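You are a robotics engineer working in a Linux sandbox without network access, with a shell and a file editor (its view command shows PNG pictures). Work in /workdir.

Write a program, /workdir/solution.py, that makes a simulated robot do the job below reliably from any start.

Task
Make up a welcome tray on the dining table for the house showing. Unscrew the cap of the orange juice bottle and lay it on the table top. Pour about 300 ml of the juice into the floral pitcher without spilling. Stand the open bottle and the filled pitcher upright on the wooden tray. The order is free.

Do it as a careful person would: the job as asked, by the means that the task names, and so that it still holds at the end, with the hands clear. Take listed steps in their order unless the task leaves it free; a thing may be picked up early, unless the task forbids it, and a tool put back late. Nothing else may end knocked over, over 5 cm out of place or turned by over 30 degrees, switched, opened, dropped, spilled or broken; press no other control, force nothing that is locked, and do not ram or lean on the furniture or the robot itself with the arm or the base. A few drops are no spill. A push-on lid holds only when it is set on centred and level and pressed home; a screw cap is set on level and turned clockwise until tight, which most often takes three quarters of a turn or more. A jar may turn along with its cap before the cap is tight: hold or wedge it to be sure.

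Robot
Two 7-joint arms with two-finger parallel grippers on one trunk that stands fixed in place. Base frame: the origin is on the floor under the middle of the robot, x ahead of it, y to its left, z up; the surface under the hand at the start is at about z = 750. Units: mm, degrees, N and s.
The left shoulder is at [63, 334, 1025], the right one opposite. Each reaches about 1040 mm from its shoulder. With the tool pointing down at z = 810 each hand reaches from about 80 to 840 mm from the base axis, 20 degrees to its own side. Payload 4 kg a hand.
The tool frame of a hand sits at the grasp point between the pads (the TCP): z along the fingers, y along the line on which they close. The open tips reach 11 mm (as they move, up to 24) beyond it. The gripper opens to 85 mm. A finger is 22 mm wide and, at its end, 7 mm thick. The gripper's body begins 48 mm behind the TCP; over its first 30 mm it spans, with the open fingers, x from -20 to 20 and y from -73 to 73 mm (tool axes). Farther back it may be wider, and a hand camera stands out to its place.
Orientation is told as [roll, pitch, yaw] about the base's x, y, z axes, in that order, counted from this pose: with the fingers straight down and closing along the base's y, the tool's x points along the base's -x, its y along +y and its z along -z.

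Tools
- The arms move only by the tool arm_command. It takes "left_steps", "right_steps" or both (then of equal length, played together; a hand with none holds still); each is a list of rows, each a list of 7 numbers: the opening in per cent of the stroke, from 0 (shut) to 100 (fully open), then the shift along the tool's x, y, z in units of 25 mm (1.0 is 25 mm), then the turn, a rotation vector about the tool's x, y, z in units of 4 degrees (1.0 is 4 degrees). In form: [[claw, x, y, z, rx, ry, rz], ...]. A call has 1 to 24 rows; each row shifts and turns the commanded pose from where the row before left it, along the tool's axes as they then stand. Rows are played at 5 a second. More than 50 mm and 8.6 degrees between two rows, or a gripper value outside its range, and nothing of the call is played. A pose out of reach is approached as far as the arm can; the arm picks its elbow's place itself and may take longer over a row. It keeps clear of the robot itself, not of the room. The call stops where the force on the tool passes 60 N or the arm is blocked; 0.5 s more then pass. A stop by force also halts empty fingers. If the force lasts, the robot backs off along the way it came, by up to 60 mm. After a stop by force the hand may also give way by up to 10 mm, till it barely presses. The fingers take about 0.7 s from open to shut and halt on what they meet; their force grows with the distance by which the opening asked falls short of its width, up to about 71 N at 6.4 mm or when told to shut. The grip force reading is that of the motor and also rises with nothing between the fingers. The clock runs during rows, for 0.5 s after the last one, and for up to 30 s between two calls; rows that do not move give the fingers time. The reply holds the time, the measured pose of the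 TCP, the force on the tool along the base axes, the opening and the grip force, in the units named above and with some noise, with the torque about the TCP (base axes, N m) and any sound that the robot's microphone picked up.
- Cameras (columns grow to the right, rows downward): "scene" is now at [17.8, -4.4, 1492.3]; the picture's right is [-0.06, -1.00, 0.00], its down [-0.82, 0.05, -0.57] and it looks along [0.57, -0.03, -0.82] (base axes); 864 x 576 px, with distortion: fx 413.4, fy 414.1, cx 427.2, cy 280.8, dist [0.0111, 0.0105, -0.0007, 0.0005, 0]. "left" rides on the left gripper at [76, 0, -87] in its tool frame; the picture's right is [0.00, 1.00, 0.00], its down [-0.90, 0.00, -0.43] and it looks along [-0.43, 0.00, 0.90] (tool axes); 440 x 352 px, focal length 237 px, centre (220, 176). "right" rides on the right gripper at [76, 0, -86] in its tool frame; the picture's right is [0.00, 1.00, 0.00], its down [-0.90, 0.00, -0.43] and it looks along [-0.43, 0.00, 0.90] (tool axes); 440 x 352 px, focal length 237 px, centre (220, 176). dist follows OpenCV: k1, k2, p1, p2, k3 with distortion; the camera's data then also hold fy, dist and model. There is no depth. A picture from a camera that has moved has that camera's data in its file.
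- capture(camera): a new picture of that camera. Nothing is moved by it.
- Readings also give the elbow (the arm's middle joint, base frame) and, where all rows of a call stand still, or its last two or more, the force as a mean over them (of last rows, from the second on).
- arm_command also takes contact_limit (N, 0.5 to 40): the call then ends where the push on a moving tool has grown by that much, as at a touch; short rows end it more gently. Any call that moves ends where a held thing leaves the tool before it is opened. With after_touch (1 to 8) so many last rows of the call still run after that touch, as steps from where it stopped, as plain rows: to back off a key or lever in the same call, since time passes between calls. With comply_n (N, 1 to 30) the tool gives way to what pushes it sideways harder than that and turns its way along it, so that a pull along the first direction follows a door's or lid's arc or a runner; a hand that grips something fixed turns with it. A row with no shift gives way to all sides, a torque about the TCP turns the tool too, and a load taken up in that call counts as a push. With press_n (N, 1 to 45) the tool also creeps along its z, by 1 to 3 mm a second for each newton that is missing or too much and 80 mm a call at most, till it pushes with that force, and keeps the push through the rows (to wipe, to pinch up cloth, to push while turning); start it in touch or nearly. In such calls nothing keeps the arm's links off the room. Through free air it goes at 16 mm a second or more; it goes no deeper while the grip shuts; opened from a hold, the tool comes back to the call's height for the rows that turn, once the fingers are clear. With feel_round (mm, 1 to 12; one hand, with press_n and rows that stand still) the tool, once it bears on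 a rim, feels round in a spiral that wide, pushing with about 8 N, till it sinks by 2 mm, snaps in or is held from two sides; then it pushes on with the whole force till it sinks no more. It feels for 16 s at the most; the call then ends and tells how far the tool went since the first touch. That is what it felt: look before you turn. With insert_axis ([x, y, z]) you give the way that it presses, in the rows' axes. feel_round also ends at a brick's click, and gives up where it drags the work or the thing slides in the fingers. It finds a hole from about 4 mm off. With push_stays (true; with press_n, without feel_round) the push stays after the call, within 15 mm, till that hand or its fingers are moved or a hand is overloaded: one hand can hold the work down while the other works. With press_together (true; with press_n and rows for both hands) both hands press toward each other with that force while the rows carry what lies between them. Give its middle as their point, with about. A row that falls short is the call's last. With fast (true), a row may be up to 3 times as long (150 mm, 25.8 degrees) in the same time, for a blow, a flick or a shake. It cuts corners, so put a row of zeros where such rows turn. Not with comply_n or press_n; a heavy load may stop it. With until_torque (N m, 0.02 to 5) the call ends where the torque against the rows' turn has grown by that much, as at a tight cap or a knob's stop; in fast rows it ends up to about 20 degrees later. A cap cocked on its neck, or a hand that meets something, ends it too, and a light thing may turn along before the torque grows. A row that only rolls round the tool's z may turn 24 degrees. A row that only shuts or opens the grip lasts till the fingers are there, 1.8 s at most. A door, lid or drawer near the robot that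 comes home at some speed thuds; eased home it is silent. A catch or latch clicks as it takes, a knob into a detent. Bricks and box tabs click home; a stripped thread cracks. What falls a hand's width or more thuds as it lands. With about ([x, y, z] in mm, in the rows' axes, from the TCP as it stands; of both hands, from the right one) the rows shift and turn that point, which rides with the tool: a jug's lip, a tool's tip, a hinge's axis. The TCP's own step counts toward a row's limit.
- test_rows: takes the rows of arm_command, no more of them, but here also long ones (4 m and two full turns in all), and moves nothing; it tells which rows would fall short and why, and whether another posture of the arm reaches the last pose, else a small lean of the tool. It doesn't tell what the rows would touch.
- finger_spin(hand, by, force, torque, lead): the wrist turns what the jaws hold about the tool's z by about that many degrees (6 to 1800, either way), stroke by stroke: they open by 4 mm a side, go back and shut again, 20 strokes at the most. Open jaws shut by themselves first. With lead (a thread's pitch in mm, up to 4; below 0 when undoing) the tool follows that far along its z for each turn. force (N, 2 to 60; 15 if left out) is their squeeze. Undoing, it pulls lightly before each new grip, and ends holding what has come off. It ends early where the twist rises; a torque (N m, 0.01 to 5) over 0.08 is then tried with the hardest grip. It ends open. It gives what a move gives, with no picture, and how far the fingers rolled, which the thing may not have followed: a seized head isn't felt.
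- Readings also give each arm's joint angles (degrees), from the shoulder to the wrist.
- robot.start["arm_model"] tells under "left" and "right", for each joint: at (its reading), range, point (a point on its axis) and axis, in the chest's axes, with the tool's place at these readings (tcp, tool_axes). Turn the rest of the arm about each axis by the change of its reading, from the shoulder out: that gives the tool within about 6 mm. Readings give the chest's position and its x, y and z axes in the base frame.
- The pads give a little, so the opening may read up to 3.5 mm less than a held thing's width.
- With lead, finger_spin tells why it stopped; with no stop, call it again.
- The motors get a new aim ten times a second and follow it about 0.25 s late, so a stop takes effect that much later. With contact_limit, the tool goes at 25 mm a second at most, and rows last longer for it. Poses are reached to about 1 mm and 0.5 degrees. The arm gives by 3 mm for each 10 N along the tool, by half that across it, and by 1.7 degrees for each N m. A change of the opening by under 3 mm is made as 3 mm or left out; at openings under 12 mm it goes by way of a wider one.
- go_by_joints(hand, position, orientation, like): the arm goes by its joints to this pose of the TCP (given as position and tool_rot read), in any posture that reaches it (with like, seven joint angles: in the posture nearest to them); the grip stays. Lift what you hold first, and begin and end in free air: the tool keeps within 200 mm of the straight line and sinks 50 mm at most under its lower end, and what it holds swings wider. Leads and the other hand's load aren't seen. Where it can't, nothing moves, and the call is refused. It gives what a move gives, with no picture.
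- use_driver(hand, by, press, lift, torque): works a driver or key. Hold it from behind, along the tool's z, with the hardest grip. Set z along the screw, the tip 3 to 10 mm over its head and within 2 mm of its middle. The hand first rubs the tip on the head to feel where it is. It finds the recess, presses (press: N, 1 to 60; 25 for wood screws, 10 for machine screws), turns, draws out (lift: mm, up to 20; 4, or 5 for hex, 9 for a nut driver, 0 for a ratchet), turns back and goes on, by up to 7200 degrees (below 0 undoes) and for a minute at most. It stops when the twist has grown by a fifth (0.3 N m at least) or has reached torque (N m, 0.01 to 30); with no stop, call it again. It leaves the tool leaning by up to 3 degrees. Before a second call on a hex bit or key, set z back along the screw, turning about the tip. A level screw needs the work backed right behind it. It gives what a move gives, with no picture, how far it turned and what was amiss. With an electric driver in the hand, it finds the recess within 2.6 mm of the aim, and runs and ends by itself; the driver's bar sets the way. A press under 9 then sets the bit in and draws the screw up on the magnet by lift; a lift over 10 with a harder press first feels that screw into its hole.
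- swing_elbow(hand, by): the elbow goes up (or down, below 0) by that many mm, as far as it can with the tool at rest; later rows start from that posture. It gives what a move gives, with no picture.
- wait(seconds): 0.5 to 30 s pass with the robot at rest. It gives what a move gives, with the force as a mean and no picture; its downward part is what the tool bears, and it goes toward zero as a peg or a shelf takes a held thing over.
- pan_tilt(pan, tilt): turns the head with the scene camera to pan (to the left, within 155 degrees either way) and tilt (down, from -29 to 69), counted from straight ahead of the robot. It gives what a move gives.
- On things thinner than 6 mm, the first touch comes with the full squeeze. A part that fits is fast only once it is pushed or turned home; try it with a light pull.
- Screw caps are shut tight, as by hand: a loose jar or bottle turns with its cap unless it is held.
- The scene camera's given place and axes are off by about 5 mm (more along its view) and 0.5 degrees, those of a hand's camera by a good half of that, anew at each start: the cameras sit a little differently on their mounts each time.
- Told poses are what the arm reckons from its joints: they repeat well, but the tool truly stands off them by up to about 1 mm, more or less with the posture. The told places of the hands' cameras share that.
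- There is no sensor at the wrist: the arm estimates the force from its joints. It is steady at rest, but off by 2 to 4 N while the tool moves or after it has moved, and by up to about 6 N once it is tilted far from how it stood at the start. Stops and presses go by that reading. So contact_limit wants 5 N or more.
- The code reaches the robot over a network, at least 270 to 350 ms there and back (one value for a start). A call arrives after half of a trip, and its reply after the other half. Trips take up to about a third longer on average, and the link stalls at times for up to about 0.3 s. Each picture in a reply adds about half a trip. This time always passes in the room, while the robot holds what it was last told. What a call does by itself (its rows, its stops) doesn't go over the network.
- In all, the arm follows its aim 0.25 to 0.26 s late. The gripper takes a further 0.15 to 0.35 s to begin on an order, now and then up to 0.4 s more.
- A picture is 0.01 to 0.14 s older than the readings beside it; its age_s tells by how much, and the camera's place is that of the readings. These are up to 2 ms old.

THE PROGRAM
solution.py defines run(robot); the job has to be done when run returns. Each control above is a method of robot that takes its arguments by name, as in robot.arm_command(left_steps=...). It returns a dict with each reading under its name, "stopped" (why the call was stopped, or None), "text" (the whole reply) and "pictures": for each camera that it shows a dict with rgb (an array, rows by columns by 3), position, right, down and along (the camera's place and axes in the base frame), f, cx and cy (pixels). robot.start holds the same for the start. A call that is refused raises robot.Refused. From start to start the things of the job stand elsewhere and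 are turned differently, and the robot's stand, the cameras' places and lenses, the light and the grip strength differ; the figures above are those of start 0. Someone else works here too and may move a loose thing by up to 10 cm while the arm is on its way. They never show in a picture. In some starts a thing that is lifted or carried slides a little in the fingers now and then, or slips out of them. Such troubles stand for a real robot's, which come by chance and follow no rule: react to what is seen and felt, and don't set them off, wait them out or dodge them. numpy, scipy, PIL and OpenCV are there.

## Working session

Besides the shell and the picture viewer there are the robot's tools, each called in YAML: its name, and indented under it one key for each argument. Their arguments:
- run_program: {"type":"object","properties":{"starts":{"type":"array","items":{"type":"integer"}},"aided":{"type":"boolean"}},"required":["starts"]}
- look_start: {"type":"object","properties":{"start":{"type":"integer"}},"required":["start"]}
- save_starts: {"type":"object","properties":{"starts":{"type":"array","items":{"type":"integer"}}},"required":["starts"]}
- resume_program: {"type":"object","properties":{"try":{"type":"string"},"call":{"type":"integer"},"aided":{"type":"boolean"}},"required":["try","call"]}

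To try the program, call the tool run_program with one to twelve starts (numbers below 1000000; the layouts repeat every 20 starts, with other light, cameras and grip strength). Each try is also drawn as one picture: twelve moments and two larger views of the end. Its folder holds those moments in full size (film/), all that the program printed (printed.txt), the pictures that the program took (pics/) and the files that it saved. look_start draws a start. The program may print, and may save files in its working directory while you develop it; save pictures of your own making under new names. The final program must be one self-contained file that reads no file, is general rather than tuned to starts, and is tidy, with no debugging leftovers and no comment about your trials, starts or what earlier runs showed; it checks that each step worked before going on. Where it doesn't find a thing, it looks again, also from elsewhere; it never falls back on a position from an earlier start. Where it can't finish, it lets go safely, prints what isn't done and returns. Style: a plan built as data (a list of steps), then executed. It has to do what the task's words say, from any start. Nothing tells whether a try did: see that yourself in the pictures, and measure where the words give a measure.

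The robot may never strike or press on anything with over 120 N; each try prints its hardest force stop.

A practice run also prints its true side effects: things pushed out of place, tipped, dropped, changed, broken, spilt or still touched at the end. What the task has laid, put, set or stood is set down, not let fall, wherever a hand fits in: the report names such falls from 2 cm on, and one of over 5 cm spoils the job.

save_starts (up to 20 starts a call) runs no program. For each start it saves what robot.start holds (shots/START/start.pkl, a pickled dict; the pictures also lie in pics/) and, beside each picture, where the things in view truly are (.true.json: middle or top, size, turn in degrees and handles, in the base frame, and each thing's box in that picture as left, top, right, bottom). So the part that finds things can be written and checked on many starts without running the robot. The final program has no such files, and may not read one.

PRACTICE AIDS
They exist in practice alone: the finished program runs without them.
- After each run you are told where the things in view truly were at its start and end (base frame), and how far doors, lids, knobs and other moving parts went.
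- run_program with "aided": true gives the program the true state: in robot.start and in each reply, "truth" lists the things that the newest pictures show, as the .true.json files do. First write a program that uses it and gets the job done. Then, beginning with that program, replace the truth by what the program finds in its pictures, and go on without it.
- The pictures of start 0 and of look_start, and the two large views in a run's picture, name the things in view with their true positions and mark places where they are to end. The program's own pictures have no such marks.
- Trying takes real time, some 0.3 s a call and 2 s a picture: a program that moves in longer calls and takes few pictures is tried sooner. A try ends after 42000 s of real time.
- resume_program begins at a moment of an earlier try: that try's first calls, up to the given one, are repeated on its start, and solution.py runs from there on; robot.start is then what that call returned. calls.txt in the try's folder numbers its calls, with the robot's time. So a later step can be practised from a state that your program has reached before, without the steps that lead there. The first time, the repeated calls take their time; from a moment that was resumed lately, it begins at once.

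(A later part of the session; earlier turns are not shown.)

```bash
cd /workdir; cat dev/p3_plan.py
```

```text
# ---------------------------------------------------------------- the controls

class Rig:
    """The robot's controls in terms of poses."""

    def __init__(self, robot):
        self.robot, self.reading = robot, robot.start
        self.arms = {hand: Arm(hand, robot.start) for hand in ("left", "right")}
        self.opening = dict.fromkeys(self.arms, STROKE)
        self.mounts = {"scene": np.zeros(3), **{hand: self.mount_error(hand) for hand in self.arms}}

    def mount_error(self, hand):
        """How far a hand's camera sits from its told place, judged by where it shows the open pads."""
        view, pose = View(self.reading["pictures"][hand]), self.pose(hand)
        score, seen, _ = view.fit(PADS, pose, 8, 0, 10)
        return view.axes @ (pose - seen)[:3, 3] * (score > 0.45)

    def call(self, control, **arguments):
        """Runs a control; tells why it stopped early, if it did."""
        try:
            self.reading = getattr(self.robot, control)(**arguments)
        except self.robot.Refused as refusal:
            raise Refusal(f"{control} was refused: {refusal}") from refusal
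        return self.reading["stopped"]

    def pose(self, hand):
        pose = shift(*self.reading[hand + "_position"])
        angles = self.reading[hand + "_tool_rot"]
        pose[:3, :3] = Rotation.from_euler("xyz", angles, degrees=True).as_matrix() * [-1, 1, -1]
        return pose

    def posture(self, hand):
        return np.array(self.reading[hand + "_joint angles"], float)

    def balls(self, hand):
        return self.arms[hand].balls(self.posture(hand))

    def grips(self, hand, widest):
        """Whether the jaws press on something, and it is no wider than that."""
        return 2 < self.reading[hand + "_grip_width"] < widest and self.reading[hand + "_grip_force"] > 5

    def view(self, camera):
        picture = self.robot.capture(camera=camera)["pictures"][camera]
        return View(picture, np.concatenate([self.balls(hand) for hand in self.arms]), self.mounts[camera])

    def play(self, hand, poses, **limits):
        """Sends up to 24 poses as one call's rows."""
        steps = np.linalg.inv(np.concatenate([[self.pose(hand)], poses[:-1]])) @ poses
        claw = np.full(len(poses), 100 * self.opening[hand] / STROKE)
        rows = np.column_stack([claw, steps[:, :3, 3] / 25, rotation_vector(steps[:, :3, :3]) / 4])
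        return self.call("arm_command", **{hand + "_steps": rows.round(4).tolist()}, **limits)

    def follow(self, hand, poses, **limits):
        """Plays the poses and makes sure that the hand got there."""
        for part in np.array_split(poses, (len(poses) + 23) // 24):
            stopped = self.play(hand, part, **limits)
            error = np.linalg.inv(part[-1]) @ self.pose(hand)
            if stopped or length(error[:3, 3]) > 10 or length(rotation_vector(error[:3, :3])) > 4:
                raise Trouble(f"the {hand} hand did not get through: {stopped or 'it fell short'}")

    def move(self, hand, *waypoints, pace=1.0, **limits):
        """Straight moves through the waypoints, each begun and ended softly."""
        for waypoint in waypoints:
            for stage in sweep(chain(self.pose(hand), waypoint), 23 * 30 * pace, 23 * 5 * pace)[0]:
                self.follow(hand, sweep(chain(self.pose(hand), stage), 30 * pace, 5 * pace, eased=True)[0], **limits)

    def feel(self, hand, rise, force):
        """Raises or lowers the hand slowly; tells whether it was stopped, as by meeting that force."""
        return bool(self.play(hand, raised(self.pose(hand), np.linspace(0, rise, 25)[1:]), contact_limit=force))

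    def grip(self, hand, opening):
        self.opening[hand] = opening
        self.play(hand, self.pose(hand)[None])

    def travel(self, hand, postures):
        """Takes the arm through the postures by its joints, in pieces short enough to keep to that way."""
        for goal in postures:
            first = self.posture(hand)
            pieces = int(np.ceil(np.max((np.abs(goal - first) - 2) / [40, 40, 50, 50, 80, 70, 400])))
            for posture in np.linspace(first, goal, pieces + 1)[1:]:
                pose = self.arms[hand].forward(posture)[0]
                angles = Rotation.from_matrix(pose[:3, :3] * [-1, 1, -1]).as_euler("xyz", degrees=True)
                stopped = self.call("go_by_joints", hand=hand, position=pose[:3, 3].tolist(),
                                    orientation=angles.tolist(), like=posture.tolist())
                if stopped or np.abs(self.posture(hand) - posture).max() > 25:
                    raise Trouble(f"the {hand} arm did not get through: {stopped or 'it took another posture'}")


# ---------------------------------------------------------------- planning

CARRY_Z = TABLE_Z + TRAY_END + 30
LANDING = 30.0
# Grips are tool poses in the thing's frame.
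SIDE_GRIP = shift(-4, 0, 100) @ aim(0, 12)
CAP_GRIP = shift(z=CAP_HEIGHT + 9) @ aim(0, 90)
# How wide the jaws open and how far they shut, the most they read on a good hold, and how far back the hand
# stops to look. The bottle's thin wall takes only a light squeeze.
Hold = namedtuple("Hold", "opening squeeze widest standoffs")
BY_RIM, BY_BODY, BY_TOP = Hold(47, 0, 14, (120, 50)), Hold(STROKE, 64, 76, (150, 68)), Hold(68, 28, 46, (120, 55))
# What a hand holds.
Load = namedtuple("Load", "name grip hold")
# Tilt of the bottle; how far its lip then is short of the pitcher's axis and above the rim.
POUR_PATH = np.array([(0, 150, 145), (30, 95, 118), (55, 40, 80), (68, 20, 50), (80, 20, 37), (98, 18, 30)], float)
# The ml that stay in the bottle at a tilt.
KEPT_ML, KEPT_AT_TILT = (150, 202, 254, 295, 326, 377, 408, 441, 515, 600), (95.3, 93.2, 91.2, 89.5, 88.4, 86.8, 85.7, 84.6, 82.4, 79.6)
CAMERA_ON_HAND = (76.0, 0.0, -87.0)

# A stretch of a route: waypoints, the things to keep clear of, the balls of a load in the tool frame, its cost.
Leg = namedtuple("Leg", "waypoints places load cost", defaults=[None, 0.0])
# The chosen draw, the posture it begins in and the waypoints of each leg.
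Route = namedtuple("Route", "hand draw posture legs cost")


def without(places, *names):
    return {name: place for name, place in places.items() if name not in names}


def load_balls(name, grips):
    return balls_at(np.linalg.inv(grips), np.array(BALLS[name], float))


def excused(margins, enough):
    """Margins along routes, with a shortfall at the very beginning forgiven over the first stretch."""
    fading = np.interp(np.arange(margins.shape[1]), [3, 8], [1, 0])
    return margins + (enough - margins[:, :1]).clip(0) * fading


def cheapest(routes, purpose):
    routes = [route for route in routes if route]
    if not routes:
        raise Trouble(f"there is no free way to {purpose}")
    return min(routes, key=lambda route: route.cost)


def tilted_bottle(pitcher, heading, way, tilt):
    """The bottle's pose on the pouring path; it tips to the hand's right (way 1) or left (way -1)."""
    short, above = (np.interp(tilt, POUR_PATH[:, 0], POUR_PATH[:, k]) for k in (1, 2))
    lip = shift(*pitcher[:3]) @ turn("z", heading - 90 * way) @ shift(-short, 0, RIM_Z + above)
    return lip @ turn("y", tilt) @ shift(-MOUTH_RADIUS, 0, -MOUTH_Z) @ turn("z", 90 * way)


class Planner:
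    """Draws many routes for a move and picks the best one that the arm can follow freely."""

    DRAWS, BATCH = 6000, 120

    def __init__(self, rig):
        self.rig, self.random = rig, np.random.default_rng(1)
        self.on_table = [rig.pose(hand)[:2, 3] for hand in rig.arms]

    def draw(self, low, high, share=1.0):
        """Even draws; all but the given share of them are zero."""
        return self.random.uniform(low, high, self.DRAWS) * (self.random.random(self.DRAWS) < share)

    def either(self, *values):
        return self.random.choice(values, self.DRAWS)

    def other_arm(self, hand):
        return self.rig.balls("left" if hand == "right" else "right")[4:]

    def gaps(self, hand, postures, places, obstacles, load=None):
        """Least free space around the arm and its load."""
        balls, obstacles = self.rig.arms[hand].balls(postures)[..., 4:, :], np.concatenate([TRUNK, obstacles])
        gaps = [gap_to_things(balls, places), gap_to_room(balls), gap_to_balls(balls, obstacles) - 10]
        if load is not None:
            gaps += [gap_to_things(load, without(places, "tray", "cap")), gap_to_balls(load, obstacles)]
        return np.min(gaps, 0)

    def choose(self, hand, legs, from_here=False, obstacles=None):
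        """The best route, begun in the present posture or in any; None if there is none."""
        arm, count = self.rig.arms[hand], self.DRAWS
        obstacles = self.other_arm(hand) if obstacles is None else obstacles
        cost = np.zeros(count) + sum(leg.cost for leg in legs)
        legs = [Leg(np.broadcast_to(way, (count,) + way.shape[1:]), places,
                    None if load is None else np.broadcast_to(load, (count,) + load.shape[-2:]))
                for way, places, load, _ in legs]
        usable = np.isfinite(cost) & np.all([arm.in_reach(leg.waypoints[:, from_here:]).all(1) for leg in legs], 0)
        order = np.flatnonzero(usable)[np.argsort(cost[usable])][:15 * self.BATCH]
        best = None
        for number, begin in enumerate(range(0, len(order), self.BATCH)):
            rows = order[begin:begin + self.BATCH]
            if best and (number > 3 or best.cost < cost[rows[0]] + 0.3):
                break
            if from_here:
                first = np.tile(self.rig.posture(hand), (len(rows), 1))
            else:
                first = arm.postures(legs[0].waypoints[rows, 0], self.draw(-25, 60)[rows], self.either(False, True)[rows])
            reserve, gap, postures = arm.reserve(first) + 99 * from_here, np.full(len(rows), 99.0), first
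            for stage, leg in enumerate(legs):
                going = (reserve > 0) & (gap > 8)
                rows, first, reserve, gap, postures = (a[going] for a in (rows, first, reserve, gap, postures))
                if len(rows):
                    path = sweep(leg.waypoints[rows], 45, 14)
                    passed = arm.follow(postures, path)
                    load = None if leg.load is None else balls_at(path, leg.load[rows, None])
                    jump = np.abs(np.diff(passed, axis=1, prepend=postures[:, None])).max(-1)
                    gaps = self.gaps(hand, passed, leg.places, obstacles, load)
                    reserves = np.minimum(arm.reserve(passed), 36 - jump)
                    if from_here and stage == 0:
                        gaps, reserves = excused(gaps, 25), excused(reserves, 8)
                    gap, reserve = np.minimum(gap, gaps.min(1)), np.minimum(reserve, reserves.min(1))
                    postures = passed[:, -1]
            total = cost[rows] + 3 * (1 - reserve / 15).clip(0) ** 2 + 5 * (1 - gap / 50).clip(0) ** 2
            total += length((first - self.rig.posture(hand))[:, :6]) / 400
            for k in np.flatnonzero((reserve > 0) & (gap > 8)):
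                if best is None or total[k] < best.cost:
                    best = Route(hand, rows[k], first[k], [leg.waypoints[rows[k]] for leg in legs], total[k])
        return best

    def passage(self, hand, goal, places, detour):
        """Postures that lead the empty hand to the goal posture, joint by joint; directly unless a detour is wanted."""
        arm, first, shares = self.rig.arms[hand], self.rig.posture(hand), np.linspace(0, 1, 16)[:, None]
        for spread, count, wanted in ((0, 1, 50), (30, 150, 50), (60, 400, 50), (70, 600, 30))[detour:]:
            vias = (first + goal) / 2 + self.random.normal(0, np.linspace(spread / 4, spread, count)[:, None, None], (count, 1, 7))
            path = np.concatenate([first + (vias - first) * shares, vias + (goal - vias) * shares], 1)
            gaps, tool = self.gaps(hand, path, places, self.other_arm(hand)), arm.forward(path)[0][..., :3, 3]
            # Near either end less room is asked for, since there may be less.
            needed = np.minimum(*[gaps[0, end] - 3 + length(tool - tool[0, end]) * wanted / 200 for end in (0, -1)])
            free = (gaps >= needed.clip(None, wanted)).all(1) & (arm.reserve(vias[:, 0]) > -5)
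            if free.any():
                way = length(np.diff(tool[free], axis=1)).sum(1) + 3 * length(np.diff(path[free], axis=1)).sum(1)
                return [vias[free][way.argmin(), 0], goal] if spread else [goal]
        raise Trouble(f"there is no free way for the {hand} arm")

    def tray_spots(self, name, places):
        """Places on the tray's floor: well inside, the pitcher at one end, the bottle away from it."""
        half = TRAY_HALF - TRAY_WALL - (95 if name == "pitcher" else 60)
        along, across = self.draw(-half[0], half[0]), self.draw(-half[1], half[1])
        points = apply(standing(places["tray"]), np.column_stack([along, across, np.full(self.DRAWS, TRAY_FLOOR)]))
        spots = np.column_stack([points, self.draw(-180, 180)])
        cost = 2 * (1 - room_on_tray(places["tray"], spots) / 120).clip(0)
        if name == "bottle":
            spots[:, 3] = self.draw(-10, 130)
            return spots, cost + (200 - apart(spots, places["pitcher"])).clip(0) / 30
        handle = room_on_tray(places["tray"], apply(standing(spots), np.array([[118.0, 0, 0]]))[:, 0])
        reach, other_end = (apart(at, self.rig.arms["right"].shoulder) for at in (spots, 2 * places["tray"] - spots))
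        cost += (90 - np.abs(along)).clip(0) / 30 + (reach - 900).clip(0) / 30 + (other_end - reach).clip(0) / 60
        return spots, np.where(handle > 15, cost, np.inf)

    def table_spots(self, name, places):
        """Places on the table between and a little beyond where things were found, well away from them."""
        low, high = np.min(self.on_table, 0), np.max(self.on_table, 0)
        points = np.column_stack([self.draw(low[0] + 40, high[0] + 120), self.draw(low[1], high[1])])
        foot = np.column_stack([points, np.full((self.DRAWS, 2), [TABLE_Z, BALLS[name][0][3]])])
        gap = gap_to_things(foot[:, None], without(places, name))
        cost = np.where(gap > 35, 2 * (1 - gap / 120).clip(0) + (400 - points[:, 0]).clip(0) / 40, np.inf)
        return np.column_stack([foot[:, :3], self.draw(-180, 180)]), cost

    def serving_spots(self, places):
        """Places for the bottle, on the tray or the table, where the left hand reaches its cap."""
        (spots, cost), (others, other_cost) = self.tray_spots("bottle", places), self.table_spots("bottle", places)
        spots[::2, :3], cost[::2] = others[::2, :3], other_cost[::2]
        return spots, cost + (apart(spots, self.rig.arms["left"].shoulder) - 530).clip(0) / 10

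    def carry(self, name, start, grips, goals, places):
        """The leg that takes a thing up, across by a point on or off the line, and to just over the goals."""
        top, over = np.array(np.broadcast_to(start, goals.shape)), goals.copy()
        top[:, 2], over[:, 2] = np.maximum(top[:, 2], CARRY_Z), np.maximum(over[:, 2], CARRY_Z)
        over[:, 3] = top[:, 3] + wrap(over[:, 3] - top[:, 3])
        via = (top + over) / 2
        via[:, 2] = top[:, 2]
        over[:, 2] += self.draw(0, 1) * (top[:, 2] - over[:, 2])
        via += self.draw(0, 1, 0.5)[:, None] * self.random.normal(0, 1, via.shape) * [170, 170, 0, 35]
        poses = chain(*map(standing, (start, top, via, over)), raised(standing(goals), LANDING))
        effort = (apart(top, via) + apart(via, over)) / 600 + np.abs(over[:, 3] - top[:, 3]) / 150
        return Leg(poses @ np.reshape(grips, (-1, 1, 4, 4)), without(places, name), load_balls(name, grips), effort)

    def delivery(self, name, start, grips, spots, places):
        """The legs that carry a thing to one of the spots and draw the hand back."""
        goals, cost = spots
        end = standing(goals) @ grips
        back = Leg(chain(end, end @ shift(z=-120)), without(places, name), cost=cost)
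        return [self.carry(name, start, grips, goals, places), back]

    def pouring(self, start, grip, places):
        """The legs that bring the held bottle beside the pitcher and tip it, with their headings and ways."""
        heading, way = self.draw(-20, 130), self.either(-1, 1)
        poses = chain(*[tilted_bottle(places["pitcher"], heading, way, tilt) for tilt in POUR_PATH[:, 0]])
        carry = self.carry("bottle", start, grip, place_of(poses[:, 0]), places)
        over_spout = (1 - np.abs(wrap(heading + 90 * way - places["pitcher"][3], 180)) / 50).clip(0)
        legs = [carry._replace(waypoints=carry.waypoints[:, :4]), Leg(poses @ grip, carry.places, cost=2 * over_spout)]
        return legs, np.column_stack([heading, way])

    def to_serving_place(self, start, grip, places):
        """The legs that carry the bottle to a spot where it can be opened, and on from there to pour."""
        spots, cost = self.serving_spots(places)
        carry = self.carry("bottle", start, grip, spots, places)
        onward, _ = self.pouring(spots + [0, 0, LANDING, 0], grip, places)
        return [carry._replace(cost=carry.cost + cost)] + onward

    def side_approach(self, start, places):
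        grasp = standing(start) @ SIDE_GRIP
        before = grasp @ shift(z=-BY_BODY.standoffs[0])
        return Leg(chain(raised(before, 160), before, grasp), without(places, "bottle"))

    def fetch_from_side(self, places, onward):
        """The route that brings the right hand to a face of the bottle and on through the onward legs, or None."""
        start = places["bottle"] + self.either(0, 90, 180, 270)[:, None] * [0, 0, 0, 1]
        return self.choose("right", [self.side_approach(start, places)] + onward(start))

    def handy_spots(self, places):
        """A spot where the right hand can take the bottle and go on to pour, in the bottle's four turns."""
        spots, cost = self.serving_spots(places)
        cost += apart(spots, places["bottle"]) / 300
        legs = [self.side_approach(spots, places)._replace(cost=cost)] + self.pouring(spots, SIDE_GRIP, places)[0]
        spot = spots[cheapest([self.choose("right", legs)], "pour").draw]
        return spot + self.either(0, 90, 180, 270)[:, None] * [0, 0, 0, 1], 0.0

    def fetch_from_above(self, name, spots, places):
        """The route of either hand that takes the pitcher by its rim, or the bottle by its top, to one of the spots."""
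        routes = []
        for hand in self.rig.arms:
            lean = self.draw(0, 35, 0.6)
            if name == "pitcher":
                on_rim = turn("z", self.either(-1, 1) * self.draw(45, 110)) @ shift(RIM_RADIUS - 3, 0, RIM_Z - 3)
                grips = on_rim @ aim(180, 90 - RIM_FLARE, self.either(-90, 90)) @ turn("y", lean)
            else:
                grips = shift(z=CAP_TOP - 12) @ aim(self.draw(-180, 180), 90 - lean)
            grasp = standing(places[name]) @ grips
            approach = Leg(chain(grasp @ shift(z=-120), grasp), without(places, name), cost=lean / 20)
            routes.append(self.choose(hand, [approach] + self.delivery(name, places[name], grips, spots, places)))
        return cheapest(routes, f"fetch the {name}")

    def unscrewing(self, places):
        """The route that brings the left hand down on the cap with room to turn it; None if it is out of reach."""
        grasp = standing(places["bottle"]) @ shift(z=CAP_TOP - CAP_HEIGHT) @ turn("z", self.draw(-180, 180)) @ CAP_GRIP
        way = chain(grasp @ shift(z=-BY_TOP.standoffs[0]), grasp, grasp @ turn("z", -80), grasp @ turn("z", -160))
        links = self.other_arm("left")[:-len(HAND_BALLS)]
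        return self.choose("left", [Leg(way, without(places, "bottle"))], obstacles=links)

    def watching(self, side, pour, grip, places):
        """The route to a pose from which the left camera looks into the pitcher from that side, clear of the pour."""
        right, path = self.rig.arms["right"], sweep(pour[None], 45, 14)
        swept = right.balls(right.follow(self.rig.posture("right")[None], path)), balls_at(path, load_balls("bottle", grip))
        obstacles = np.concatenate([balls.reshape(-1, 4) for balls in swept])
        height, lean = self.draw(165, 240), self.draw(2, 30)
        eye = shift(*places["pitcher"][:3]) @ turn("z", side + self.draw(-60, 60)) @ shift(25, 0, RIM_Z + height)
        sight = aim(180, np.degrees(np.arctan2(height + 150, 25)), self.draw(-180, 180))
        pose = eye @ sight @ turn("y", lean) @ np.linalg.inv(shift(*CAMERA_ON_HAND))
        leg = Leg(chain(pose, pose), places, cost=height / 100 + np.abs(lean - 14) / 20)
        return cheapest([self.choose("left", [leg], obstacles=obstacles)], "look into the pitcher")
```

```bash
cd /workdir; cat dev/p4_job.py
```

```text
# ---------------------------------------------------------------- the job

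# Scores from which a match counts: near a thing's last place, and anywhere.
SEEN_NEAR, SEEN_ANYWHERE = 0.40, 0.55
# A thing that is seen this far from its last place has been moved.
MOVED = 35.0


class Job:
    """What is known of the table, and the steps that change it."""

    def __init__(self, robot):
        self.rig = Rig(robot)
        self.planner = Planner(self.rig)
        self.places, self.held = {}, {}
        self.surveyed, self.capped, self.cap_laid, self.shifted = False, True, False, False
        self.juice, self.to_keep = 0.0, None

    # -- looking

    def ground(self, name, place):
        return TABLE_Z + TRAY_FLOOR * (name != "tray" and "tray" in self.places and room_on_tray(self.places["tray"], place) > 0)

    def locate(self, name, view, near=None):
        """The place of an upright thing, near the given one or anywhere; None if the view doesn't show it."""
        shape = SHAPES["open bottle" if name == "bottle" and not self.capped else name]
        score, pose, _ = view.find(shape, near)
        if score < (SEEN_ANYWHERE if near is None else SEEN_NEAR):
            return None
        place = view.grounded(shape.parts, pose, self.ground(name, view.grounded(shape.parts, pose, TABLE_Z)))
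        if near is not None:
            place[3] = near[3] + wrap(place[3] - near[3], shape.period)
        return place

    def confirm(self, name, view, may_be_hidden=False):
        """Finds a thing again at its last place; tells how far it lies from there."""
        last = self.places[name]
        place = self.locate(name, view, last)
        if place is None and not may_be_hidden:
            raise Trouble(f"the {name} is not to be seen at its place")
        self.places[name] = last if place is None else place
        if apart(self.places[name], last) > MOVED:
            raise Trouble(f"the {name} has been moved")
        return apart(self.places[name], last)

    def spot(self, name, view):
        """Notes the place of a thing if the view shows it."""
        place = self.locate(name, view, self.places[name]) if name in self.places else None
        if place is None and not self.held:
            place = self.locate(name, view)
        if place is not None:
            self.planner.on_table += [place[:2]] * (name not in self.places)
            self.places[name] = place
        return place is not None

    def lookouts(self):
        """Views of the table: from the head, turned several ways, then from the hands if they are free."""
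        for pan, tilt in ((0, 52), (22, 50), (-22, 50)):
            self.rig.call("pan_tilt", pan=pan, tilt=tilt)
            yield self.rig.view("scene")
        for hand, arm in self.rig.arms.items():
            for side in () if self.held else (230, -30):
                self.rest(hand, shift(430, side * arm.side, 1170) @ aim(0, 100))
                yield self.rig.view(hand)
            self.park(hand)

    def holder(self, name):
        return next((hand for hand, load in self.held.items() if load.name == name), None)

    def has_bottle(self):
        return "right" in self.held and self.held["right"].hold is BY_BODY

    def served(self):
        return self.juice > SERVING - 35

    def on_tray(self, name):
        stands = {"tray", name} <= set(self.places) and not self.holder(name)
        return stands and room_on_tray(self.places["tray"], self.places[name]) > 20

    # -- moving

    def go_to(self, hand, posture):
        for detour in (False, True, True):
            with suppress(Refusal):
                return self.rig.travel(hand, self.planner.passage(hand, posture, self.places, detour))
        raise Trouble(f"the robot finds no way for the {hand} arm")

    def rest(self, hand, pose):
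        self.go_to(hand, self.rig.arms[hand].postures(pose[None], np.array([10.0]), False)[0])

    def park(self, hand):
        """Takes a free hand up to its own side, out of the head's view."""
        side = self.rig.arms[hand].side
        pose = shift(290, 500 * side, 1180) @ aim(40 * side, 90)
        if hand not in self.held and length((pose - self.rig.pose(hand))[:3, 3]) > 20:
            self.rest(hand, pose)

    def withdraw(self, hand):
        """Draws a free hand straight back until it is clear of the things."""
        for _ in range(3):
            if gap_to_things(self.rig.balls(hand)[-len(HAND_BALLS):], self.places) < 45:
                self.rig.move(hand, self.rig.pose(hand) @ shift(z=-55), pace=0.5)

    def approach(self, hand, name, hold, posture, grasp):
        """Brings the open hand from the posture to the grasp, looking at the thing anew at each stop."""
        grip, (far, near) = np.linalg.inv(standing(self.places[name])) @ grasp, hold.standoffs
        self.rig.grip(hand, hold.opening)
        self.go_to(hand, posture)
        self.confirm(name, self.rig.view(hand))
        for stop, standoff in enumerate((far, near, near, near, near)):
            self.rig.move(hand, standing(self.places[name]) @ grip @ shift(z=-standoff), pace=0.7)
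            if self.confirm(name, self.rig.view(hand)) < 2.5 and stop > 1:
                self.rig.move(hand, standing(self.places[name]) @ grip, pace=0.2, contact_limit=12)
                return grip
        raise Trouble(f"the {name} is not seen at a steady place")

    def take(self, name, hold, route):
        grip = self.approach(route.hand, name, hold, route.posture, route.legs[0][-1])
        self.held[route.hand] = Load(name, grip, hold)
        self.rig.grip(route.hand, hold.squeeze)
        self.check_hold(route.hand)

    def holds(self, hand):
        """Notes where the hand's load is by now; tells whether it is still held."""
        name, grip, hold = self.held[hand]
        self.places[name] = place_of(self.rig.pose(hand) @ np.linalg.inv(grip))
        return self.rig.grips(hand, hold.widest)

    def check_hold(self, hand):
        if not self.holds(hand):
            raise Trouble(f"the {self.held[hand].name} is not in the {hand} hand")

    def carry(self, hand, legs, purpose):
        """Finds a route through the legs from where the hand is and carries its load along the first one."""
        route = cheapest([self.planner.choose(hand, legs, from_here=True)], purpose)
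        for waypoint in route.legs[0][1:]:
            self.rig.move(hand, waypoint, pace=0.6)
            self.check_hold(hand)
        return route

    def land(self, hand):
        """Lowers the held thing until it stands."""
        name = self.held[hand].name
        self.confirm("tray", self.rig.view("scene"), may_be_hidden=True)
        ground = self.ground(name, self.places[name])
        for _ in range(4):
            before = self.places[name][2]
            touched = self.rig.feel(hand, max(ground - 12 - before, -60), 7)
            self.check_hold(hand)
            height = self.places[name][2] - ground
            if touched and (height < 5 or (height < LANDING and before - self.places[name][2] < 2.5)):
                self.places[name][2] = ground
                self.held[hand] = self.held[hand]._replace(grip=np.linalg.inv(standing(self.places[name])) @ self.rig.pose(hand))
                return
        raise Trouble(f"the {name} found no footing")

    def release(self, hand):
        self.surveyed = False
        self.rig.grip(hand, self.held.pop(hand).hold.opening)
        self.withdraw(hand)

    def deliver(self, hand, spots):
        """Carries the held thing to the best of the spots, stands it there and lets go."""
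        self.check_hold(hand)
        name, grip, _ = self.held[hand]
        self.carry(hand, self.planner.delivery(name, self.places[name], grip, spots, self.places), f"set the {name} down")
        self.land(hand)
        self.release(hand)

    def tip(self, tipped, tilt):
        """Tips the bottle to the tilt, ever more slowly, lets it run out to there and rights it again."""
        try:
            self.rig.follow("right", tipped(np.r_[np.arange(0, 60, 3), np.arange(60, tilt - 6, 1.5), np.arange(tilt - 6, tilt, 0.5), tilt]))
            self.rig.call("wait", seconds=5)
        finally:
            tilt = np.degrees(np.arccos(np.clip(self.rig.pose("right")[2, :3] @ self.held["right"].grip[2, :3], -1, 1)))
            self.rig.follow("right", tipped(np.r_[np.arange(tilt, 60, -2), np.arange(min(tilt, 60), 0, -3), 0]))

    # -- the steps

    def survey(self):
        """Finds the things that stand by themselves. While an arm with a load may hide them, last places stand in."""
        for hand in self.rig.arms:
            self.park(hand)
        missing = [name for name in ("tray", "pitcher", "bottle") if not self.holder(name)]
        for view in self.lookouts():
            missing = [name for name in missing if not self.spot(name, view)]
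            if not missing:
                break
        if missing and not self.held:
            raise Trouble(f"no upright {' or '.join(missing)} is to be seen")
        self.surveyed = True

    def move_pitcher(self):
        spots = self.planner.tray_spots("pitcher", self.places)
        if not self.holder("pitcher"):
            self.take("pitcher", BY_RIM, self.planner.fetch_from_above("pitcher", spots, self.places))
        self.deliver(self.holder("pitcher"), spots)

    def hold_bottle(self):
        """Takes the bottle by its body and reads its level; where the right hand can't, first moves it by its top."""
        def onward(start):
            if self.capped and not self.planner.unscrewing(self.places):
                return self.planner.to_serving_place(start, SIDE_GRIP, self.places)
            return self.planner.pouring(start, SIDE_GRIP, self.places)[0]

        route = not self.holder("bottle") and self.planner.fetch_from_side(self.places, onward)
        if route and (route.cost < 7 or self.shifted):
            self.places["bottle"] = place_of(route.legs[0][-1] @ np.linalg.inv(SIDE_GRIP))
            self.take("bottle", BY_BODY, route)
            if self.to_keep is None:
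                self.to_keep = self.rig.view("right").juice_in_bottle(standing(self.places["bottle"])) - SERVING
            return
        spots = self.planner.handy_spots(self.places)
        if not self.holder("bottle"):
            self.take("bottle", BY_TOP, self.planner.fetch_from_above("bottle", spots, self.places))
        self.deliver(self.holder("bottle"), spots)
        self.shifted = True

    def unscrew(self):
        self.check_hold("right")
        bottle = self.places["bottle"]
        route = bottle[2] < self.ground("bottle", bottle) + 4 and self.planner.unscrewing(self.places)
        if not route:
            legs = self.planner.to_serving_place(bottle, self.held["right"].grip, self.places)
            self.carry("right", legs, "bring the bottle within the left hand's reach")
            self.land("right")
            route = cheapest([self.planner.unscrewing(self.places)], "reach the cap")
        self.approach("left", "bottle", BY_TOP, route.posture, route.legs[0][1])
        for _ in range(3):
            if self.rig.call("finger_spin", hand="left", by=-900, force=40, torque=3, lead=-3):
                break
        self.held["left"] = Load("cap", CAP_GRIP, BY_TOP)
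        self.rig.grip("left", BY_TOP.squeeze)
        if self.rig.feel("left", 20, 15) and self.holds("left"):
            self.release("left")
            raise Trouble("the cap is still on")
        self.capped = False
        clear, unwinding = raised(self.rig.pose("left"), 25), (route.posture - self.rig.posture("left"))[6]
        self.rig.move("left", clear, clear @ turn("z", unwinding / 2), clear @ turn("z", unwinding), pace=1.1)
        self.check_hold("left")

    def lay_cap(self):
        """Lays the cap down; where the right arm is in the way, it leaves the bottle standing for that time."""
        if not self.holder("cap"):
            raise Trouble("the cap is lost")
        spots = self.planner.table_spots("cap", self.places)
        legs = self.planner.delivery("cap", self.places["cap"], CAP_GRIP, spots, self.places)
        if "right" in self.held and not self.planner.choose("left", legs, from_here=True):
            self.release("right")
            self.park("right")
        self.deliver("left", spots)
        self.confirm("cap", self.rig.view("left"))
        self.cap_laid = True

    def pour(self):
        """Pours down to what the bottle is to keep, checks the amount in the pitcher and tops it up if need be."""
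        self.check_hold("right")
        grip = self.held["right"].grip
        legs, choices = self.planner.pouring(self.places["bottle"], grip, self.places)
        route = self.carry("right", legs, "pour")
        heading, way = choices[route.draw]
        self.go_to("left", self.planner.watching(heading - 90 * way, route.legs[1], grip, self.places).posture)
        self.confirm("pitcher", self.rig.view("left"))
        for _ in range(3):
            self.tip(lambda tilts: tilted_bottle(self.places["pitcher"], heading, way, tilts) @ grip,
                     np.interp(self.to_keep, KEPT_ML, KEPT_AT_TILT))
            self.check_hold("right")
            self.juice = self.rig.view("left").juice_in_pitcher(self.places["pitcher"])
            if self.served():
                return self.park("left")
            self.to_keep -= min(SERVING - self.juice, 100)
        raise Trouble(f"only {self.juice:.0f} ml are seen in the pitcher")

    def stand_bottle(self):
        self.deliver("right", self.planner.tray_spots("bottle", self.places))

    # -- after a trouble

    def recover(self, hand):
        """Frees a hand that has no load, or has lost it, and has the table looked over again."""
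        self.surveyed = False
        if hand not in self.held:
            self.withdraw(hand)
        elif not self.holds(hand):
            self.release(hand)

    def let_go(self, hand):
        """Sets down what a hand still holds and takes the hand clear."""
        if hand in self.held and not attempt(self.deliver, hand, self.planner.table_spots(self.held[hand].name, self.places)):
            self.land(hand)
            self.release(hand)
        self.park(hand)


Step = namedtuple("Step", "goal action is_done")

# The first step that is not done comes next, so whatever a trouble undoes is done again.
PLAN = [
    Step("find the tray, the pitcher and the bottle", Job.survey, lambda job: job.surveyed),
    Step("stand the pitcher on the tray", Job.move_pitcher, lambda job: job.on_tray("pitcher")),
    Step("take hold of the bottle", Job.hold_bottle, lambda job: job.has_bottle() or (job.served() and job.on_tray("bottle"))),
    Step("unscrew the cap", Job.unscrew, lambda job: not job.capped),
    Step("lay the cap on the table", Job.lay_cap, lambda job: job.cap_laid),
    Step("pour 300 ml into the pitcher", Job.pour, Job.served),
    Step("stand the bottle on the tray", Job.stand_bottle, lambda job: job.on_tray("bottle")),
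]
MOST_STEPS, MOST_FAILURES = 50, 5


def attempt(action, *arguments):
    try:
        action(*arguments)
    except Trouble as trouble:
        print("Trouble:", trouble)
        return False
    return True


def run(robot):
    job, failures = Job(robot), Counter()
    for _ in range(MOST_STEPS):
        step = next((step for step in PLAN if not step.is_done(job)), None)
        if step is None or failures[step] == MOST_FAILURES:
            break
        print("Next:", step.goal)
        if not attempt(step.action, job):
            failures[step] += 1
            for hand in job.rig.arms:
                attempt(job.recover, hand)
    undone = [step.goal for step in PLAN if not step.is_done(job)]
    for hand in job.rig.arms:
        attempt(job.let_go, hand)
    print("Not done: " + "; ".join(undone) if undone else f"Done, with about {job.juice:.0f} ml in the pitcher.")
```

```bash
cd /workdir; cat dev/wrap.py; cat dev/mock.py; cat dev/mk.sh; cat dev/t18.py; cat solution.py; ls data | tail -30; ls runs | tail -30
```

```text
"""Development wrapper: logs calls, records pictures with the truth, optionally feeds the truth to the job."""
import sys,os,pickle,time; sys.path.insert(0,'/workdir/dev')
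import main as M
from main import *
from mock import truth_places
np.set_printoptions(precision=1,suppress=True,linewidth=190)
NAMES={'tray':'wooden tray','pitcher':'floral pitcher','bottle':'orange juice bottle','cap':'lid'}
class Spy:
    def __init__(s,robot):
        s.robot=robot; s.start=robot.start; s.Refused=robot.Refused; s.n=0; s.truth={}; s.fresh=set(); s.job=None; s.note(robot.start); s.last={}
        s.dir='/workdir/data/'+os.path.basename(os.getcwd()); os.makedirs(s.dir,exist_ok=True); s.t0=time.time()
        pickle.dump(dict(robot.start),open(s.dir+'/start.pk','wb'))
    def note(s,r):
        s.fresh={t['name'] for t in r.get('truth',[])}
        for t in r.get('truth',[]): s.truth[t['name']]=t
    def __getattr__(s,name):
        def f(**kw):
            try: r=getattr(s.robot,name)(**kw)
            except s.Refused as e:
                print('REFUSED',name,e,np.array(kw.get('like',0)),'from',s.job.rig.posture(kw.get('hand','left')),np.array(kw.get('position',0))); raise
            s.n+=1; s.note(r); job=s.job
            h=kw.get('hand') or ('left' if 'left_steps' in kw else 'right')
            if name=='capture':
                c=kw['camera']; p=dict(r['pictures'][c]); rgb=p.pop('rgb'); s.file=f'{s.dir}/{s.n:03d}_{c}'
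                cv2.imwrite(s.file+'.png',np.asarray(rgb)[...,::-1])
                s.meta=dict(picture=p,camera=c,truth=dict(s.truth),fresh=s.fresh,reading={k:v for k,v in job.rig.reading.items() if k not in('pictures','arm_model','truth','text')},
                    held={k:(v.name,v.grip) for k,v in job.held.items()},places={k:v.copy() for k,v in job.places.items()},capped=job.capped,asks=[],caller=[sys._getframe(i).f_code.co_name for i in range(2,6)])
                s.save(); line=f'  {s.n} capture {c}'
            else:
                line=f"  {s.n} t={r['time']:.0f} {name[:6]} {h[0]} p={np.array(r[h+'_position']).round().astype(int)} w={r[h+'_grip_width']}/{r[h+'_grip_force']:.0f} F={np.array(r[h+'_force'])} T={np.array(r[h+'_ft_torque'])*10}"
                if r['stopped']: line+=' STOP '+str(r['stopped']).replace('the force on the tool changed by as much as was asked','touch').split('; the commanded')[0]
                if r.get('sound'): line+=' SOUND '+str(r['sound'])
                if name=='finger_spin': line+=f" q={r[h+'_joint angles']}"
                for hh,L in job.held.items():
                    if NAMES[L.name] in s.fresh and hh==h:
                        t=s.truth[NAMES[L.name]]; T=shift(*r[h+'_position']); T[:3,:3]=Rotation.from_euler('xyz',r[h+'_tool_rot'],degrees=True).as_matrix()*[-1,1,-1]
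                        B=T@np.linalg.inv(L.grip); c=B@[{'pitcher':17}.get(L.name,0),0,{'pitcher':93,'bottle':116.5,'cap':7.5}[L.name],1]
                        line+=f" held {L.name} off={(np.array(t['centre'])-c[:3])@B[:3,:3]} tilt={t['tilt']}"
            held=[L.name for L in job.held.values()]
            for k,n in NAMES.items():
                if n in s.fresh:
                    t=s.truth[n]; now=np.array([*t['centre'],t['yaw'],t['tilt']],float)
                    if k in held or (k=='cap' and job.capped): s.last.pop(k,0); continue
                    if k in s.last and (length(now[:3]-s.last[k][:3])>2.5 or abs(wrap(now[3]-s.last[k][3]))>2.5 or now[4]!=s.last[k][4]): line+=f' MOVED {k} {s.last[k]} -> {now}'
                    s.last[k]=now
            print(line); return r
        return f
    def save(s): pickle.dump(s.meta,open(s.file+'.pk','wb'))
class Dry(Exception): pass
def make(use_truth,shadow=False,dry=False):
    def run(robot):
        spy=Spy(robot); Base=M.Job; own=Base.locate; init=Base.__init__
        def __init__(self,r): spy.job=self; init(self,r)
        def locate(self,name,view,near=None):
            spy.meta['asks'].append((name,None if near is None else near.copy())); spy.save()
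            found=own(self,name,view,near) if shadow or not use_truth else None; sc=spy.score
            true=truth_places(spy.truth).get(name) if NAMES[name] in spy.fresh else None
            if true is not None:
                per={'bottle':90,'tray':180}.get(name,360)
                if found is not None: print(f'     see {name} {sc} err',np.r_[(found-true)[:3],wrap(found[3]-true[3],per)])
                elif shadow or not use_truth: print(f'     see {name} {sc} NOT FOUND')
                if near is not None: true[3]=near[3]+wrap(true[3]-near[3],per)
                if spy.truth[NAMES[name]]['tilt']>10: true=None
            elif not use_truth: print(f'     see {name} {sc}',found)
            return true if use_truth else found
        Base.__init__=__init__; Base.locate=locate; spy.score=''
        V=M.View; find=V.find; jb=V.juice_in_bottle; jp=V.juice_in_pitcher; tip=Base.tip
        def find2(self,shape,near=None):
            r=find(self,shape,near); spy.score=f"{'near' if near is not None else 'glob'} {r.score:.2f} {r.shown:.2f}"; return r
        def jb2(self,B):
            e=self.level_evidence(B); L=LEVELS[e.argmax()]; far=np.abs(LEVELS-L)>4; r=jb(self,B); spy.meta['bottle']=B; spy.save()
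            print(f'level {L} {e.max():.2f} next {LEVELS[far][e[far].argmax()]} {e[far].max():.2f} ml {r:.0f}'); return r
        def jp2(self,p):
            r=jp(self,p); spy.meta['pitcher']=p; spy.save()
            if dry: return 300.
            print(f'juice {r:.0f}'); return r
        def tip2(self,tipped,tilt):
            print(f'tilt {tilt:.1f}')
            if not dry: return tip(self,tipped,tilt)
            self.rig.follow('right',tipped(np.arange(0,46,3.))); self.rig.follow('right',tipped(np.arange(45,-1,-3.)))
        V.find=find2; V.juice_in_bottle=jb2; V.juice_in_pitcher=jp2; Base.tip=tip2
        out=sys.stdout; sys.stdout=open(spy.dir+'/log.txt','w',buffering=1)
        try: M.run(spy)
        finally:
            Base.__init__=init; Base.locate=own; V.find=find; V.juice_in_bottle=jb; V.juice_in_pitcher=jp; Base.tip=tip; sys.stdout.close(); sys.stdout=out; L=open(spy.dir+'/log.txt').read().splitlines()
            print(' | '.join(l[:90] for l in L if l.startswith(('Trouble','Not done','Done','level','juice','REFUSED')))[:700],'real',round(time.time()-spy.t0))
    return run
"""Kinematic stand-in for the robot: tests planning and job logic offline."""
import sys,pickle,json,time,io,contextlib; sys.path.insert(0,'/workdir/dev')
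import main as M
from main import *
np.set_printoptions(precision=1,suppress=True,linewidth=170)
def layout(k):
    t={x['name']:x for x in json.load(open(f'/workdir/shots/{k}/pics/000_scene.true.json'))['things']}
    return truth_places(t)
def truth_places(t):
    P={}
    for n,m in (('tray','wooden tray'),('pitcher','floral pitcher'),('bottle','orange juice bottle'),('cap','lid')):
        if m in t:
            x=t[m]; p=np.array([*x['centre'][:2],x['foot_top_z'][0],x['yaw']],float)
            if n=='pitcher': p[:2]-=17*np.array([np.cos(np.radians(p[3])),np.sin(np.radians(p[3]))])
            P[n]=p
    return P
class Mock:
    class Refused(Exception): pass
    def __init__(s,k,seed=0):
        s.start=pickle.load(open(f'/workdir/shots/{k}/start.pkl','rb')); s.arms={h:Arm(h,s.start) for h in('left','right')}
        s.q={h:np.array(s.start[h+'_joint angles']) for h in s.arms}; s.w=dict.fromkeys(s.arms,85.2); s.t=0; s.calls=0
        P=layout(k); P.pop('cap',0); rng=np.random.default_rng(seed)
        while seed:
            Q={n:p.copy() for n,p in P.items()}; n=rng.choice(list(P)); a=rng.uniform(0,6.3)
            Q[n][:2]+=rng.uniform(50,100)*np.array([np.cos(a),np.sin(a)])
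            for m in('pitcher','bottle'): Q[m][3]=rng.uniform(-180,180)
            if all(gap_to_things(balls_at(standing(Q[m]),np.array(BALLS[m],float)),without(Q,m))>10 and Q[m][0]>285 for m in('pitcher','bottle')) and room_on_tray(Q['tray'],Q['pitcher'])<-95: P=Q; break
        s.P={n:standing(p) for n,p in P.items()}; s.P0=P; s.held={}; s.vol=600; s.poured=0; s.mingap=999; s.minres=99; s.log=[]
    def T(s,h): return s.arms[h].forward(s.q[h])[0]
    def reply(s,stopped=None):
        r={'stopped':stopped,'time':s.t}; s.calls+=1
        for h in s.arms:
            T=s.T(h); r[h+'_position']=T[:3,3].tolist(); r[h+'_tool_rot']=Rotation.from_matrix(T[:3,:3]*[-1,1,-1]).as_euler('xyz',degrees=True).tolist()
            r[h+'_joint angles']=s.q[h].tolist(); r[h+'_grip_width']=s.w[h]; r[h+'_grip_force']=30*(h in s.held)
        return r
    def places(s): return {n:place_of(T) for n,T in s.P.items()}
    def upd(s,h):
        s.minres=min(s.minres,s.arms[h].reserve(s.q[h])) if s.t>20 else 99
        if h in s.held:
            n,g=s.held[h]; s.P[n]=s.T(h)@np.linalg.inv(g)
            if n=='bottle':
                tilt=np.degrees(np.arccos(min(1,s.P[n][2,2]))); v=min(s.vol,np.interp(-tilt,-np.array(KEPT_AT_TILT),KEPT_ML,right=900)); s.poured+=s.vol-v; s.vol=v
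    def capture(s,camera): s.t+=.4; return {'pictures':{camera:s.start['pictures'][camera]}}
    def pan_tilt(s,**k): return s.reply()
    def wait(s,seconds): s.t+=seconds; return s.reply()
    def go_by_joints(s,hand,position,orientation,like):
        s.t+=1.2+np.abs(s.q[hand]-like).max()/50; s.q[hand]=np.array(like); s.upd(hand); return s.reply()
    def finger_spin(s,hand,**k):
        s.t+=28; s.q[hand]=s.arms[hand].follow(s.q[hand][None],(s.T(hand)@turn('z',np.arange(-10,-151,-10)))[None])[0,-1]; s.P['cap']=s.P['bottle']@shift(z=221); s.held[hand]='cap',np.linalg.inv(s.P['cap'])@s.T(hand); s.w[hand]=40.5; return s.reply('off')
    def arm_command(s,left_steps=None,right_steps=None,contact_limit=None):
        h,rows=('left',left_steps) if left_steps else ('right',right_steps); assert len(rows)<=24
        T=s.T(h); s.t+=.85
        for r in np.array(rows):
            if length(r[1:4])>2 or length(r[4:])>2.15: raise s.Refused(f'row too long {r}')
            D=shift(*r[1:4]*25); D[:3,:3]=Rotation.from_rotvec(r[4:]*4,degrees=True).as_matrix(); T=T@D; s.t+=.2
            s.q[h]=s.arms[h].follow(s.q[h][None],T[None,None])[0,0]; s.upd(h)
            if length(s.T(h)[:3,3]-T[:3,3])>3: return s.reply(f'short {s.q[h]} {length(s.arms[h].to_wrist(T)):.0f} row {r} {[sys._getframe(i).f_code.co_name for i in range(3,6)]}')
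            if min(abs(r[0]*.852-o) for o in (0,64,28))>.1: s.held.pop(h,0); s.w[h]=r[0]*.852
            elif h not in s.held:
                n=min(('pitcher','bottle'),key=lambda n:apart(s.P[n][:3,3],T[:3,3])); s.held[h]=n,np.linalg.inv(s.P[n])@s.T(h); s.w[h]={'pitcher':4,'bottle':64 if T[2,3]<900 else 40}[n]
            if contact_limit and h in s.held and r[3]*T[2,2]<0:
                p=s.places(); n=s.held[h][0]
                if p[n][2]<750+9*(room_on_tray(p['tray'],p[n])>0): return s.reply('touch')
        return s.reply()
def one(k,seed):
    m=Mock(k,seed)
    def loc(self,name,view,near=None):
        p=m.places()[name]
        if near is not None: p[3]=near[3]+wrap(p[3]-near[3],90 if name=='bottle' else 360)
        return p
    M.Job.locate=loc; M.View.juice_in_bottle=lambda *a:m.vol; M.View.juice_in_pitcher=lambda *a:m.poured; M.Rig.view=lambda *a:M.View.__new__(M.View); M.Rig.mount_error=lambda *a:np.zeros(3)
    costs=[]; orig=M.Planner.choose
    def ch(self,hand,*a,**kw):
        t=time.process_time(); r=orig(self,hand,*a,**kw); costs.append(f"{hand[0]}{'-' if r is None else round(float(r.cost),1)}/{time.process_time()-t:.1f}s"); return r
    M.Planner.choose=ch
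    out=io.StringIO(); t=time.time()
    try:
        with contextlib.redirect_stdout(out): M.run(m)
    except Exception as e:
        import traceback; out.write('Trouble EXC '+traceback.format_exc()[-600:])
    M.Planner.choose=orig
    L=out.getvalue().splitlines(); p=m.places()
    print(k,seed,L[-1][:22],f't={m.t:.0f} calls={m.calls} cpu={time.time()-t:.0f} res={m.minres:.0f} d={apart(p["bottle"],p["pitcher"]):.0f} room={room_on_tray(p["tray"],p["pitcher"]):.0f},{room_on_tray(p["tray"],p["bottle"]):.0f}',' '.join(costs),flush=True)
    tr=[l for l in L if 'Trouble' in l]
    if tr: print('    ',tr[:2],L[-3:] if 'EXC' in out.getvalue() and 'Trouble' not in L[-1] else '')
if __name__=='__main__':
    for seed in eval(sys.argv[2]):
        for k in eval(sys.argv[1]): one(k,seed)
#!/bin/sh
export OMP_NUM_THREADS=1 OPENBLAS_NUM_THREADS=1
cd /workdir; dev/build.sh
python3 dev/mock.py "range(0,10)" "$1" > v/m1.txt 2>&1 &
python3 dev/mock.py "range(10,20)" "$1" > v/m2.txt 2>&1
wait; cat v/m1.txt v/m2.txt
from ds import *
def wall(v,B,lo,hi):
    a=np.linspace(-26,26,27); x=-37*(1-np.abs(a/37)**3.3)**(1/3.3)
    pts=np.stack([np.column_stack([x,a,0*a+z]) for z in range(lo,hi)]); w=v.sample(v.logs,apply(B,pts)); return np.tanh((w[3:]-w[:-3])/.3)
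for d in sorted(glob.glob('/workdir/data/010*')):
    fs=[f for f in files(d.split('/')[-1],'right') if kind(pickle.load(open(f,'rb')))=='dose']; out=[]
    for k,f in enumerate(fs):
        m=load(f); B=m['rig'].pose('right')@np.linalg.inv(m['held']['right'][1]); true=B[2,3]-m['true']['bottle'][2]
        if k==0: ref=wall(m['view'],B,105,145); t0=true
        c=cv2.matchTemplate(wall(m['view'],B,55,155),ref,cv2.TM_CCORR_NORMED)[:,0]; s=50-np.arange(len(c)); far=np.abs(s-s[c.argmax()])>6
        out.append(f'{true-t0:.0f}:{s[c.argmax()]} {c.max():.2f}/{c[far].max():.2f}')
    print(d[-8:],*out,sep='   ')
import sys; sys.path.insert(0,'/workdir/dev')
import wrap
run=wrap.make(False,dry=True)
010_start4
010_start5
010_start6
010_start7
010_start8
010_start9
011_start100
011_start103
011_start110
011_start111
011_start112
011_start113
011_start114
011_start115
011_start116
011_start117
011_start118
011_start119
012_start200
012_start201
012_start202
012_start203
012_start204
012_start205
012_start206
012_start207
012_start208
012_start209
012_start212
012_start216
010_start4
010_start5
010_start6
010_start7
010_start8
010_start9
011_start100
011_start103
011_start110
011_start111
011_start112
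011_start113
011_start114
011_start115
011_start116
011_start117
011_start118
011_start119
012_start200
012_start201
012_start202
012_start203
012_start204
012_start205
012_start206
012_start207
012_start208
012_start209
012_start212
012_start216
```

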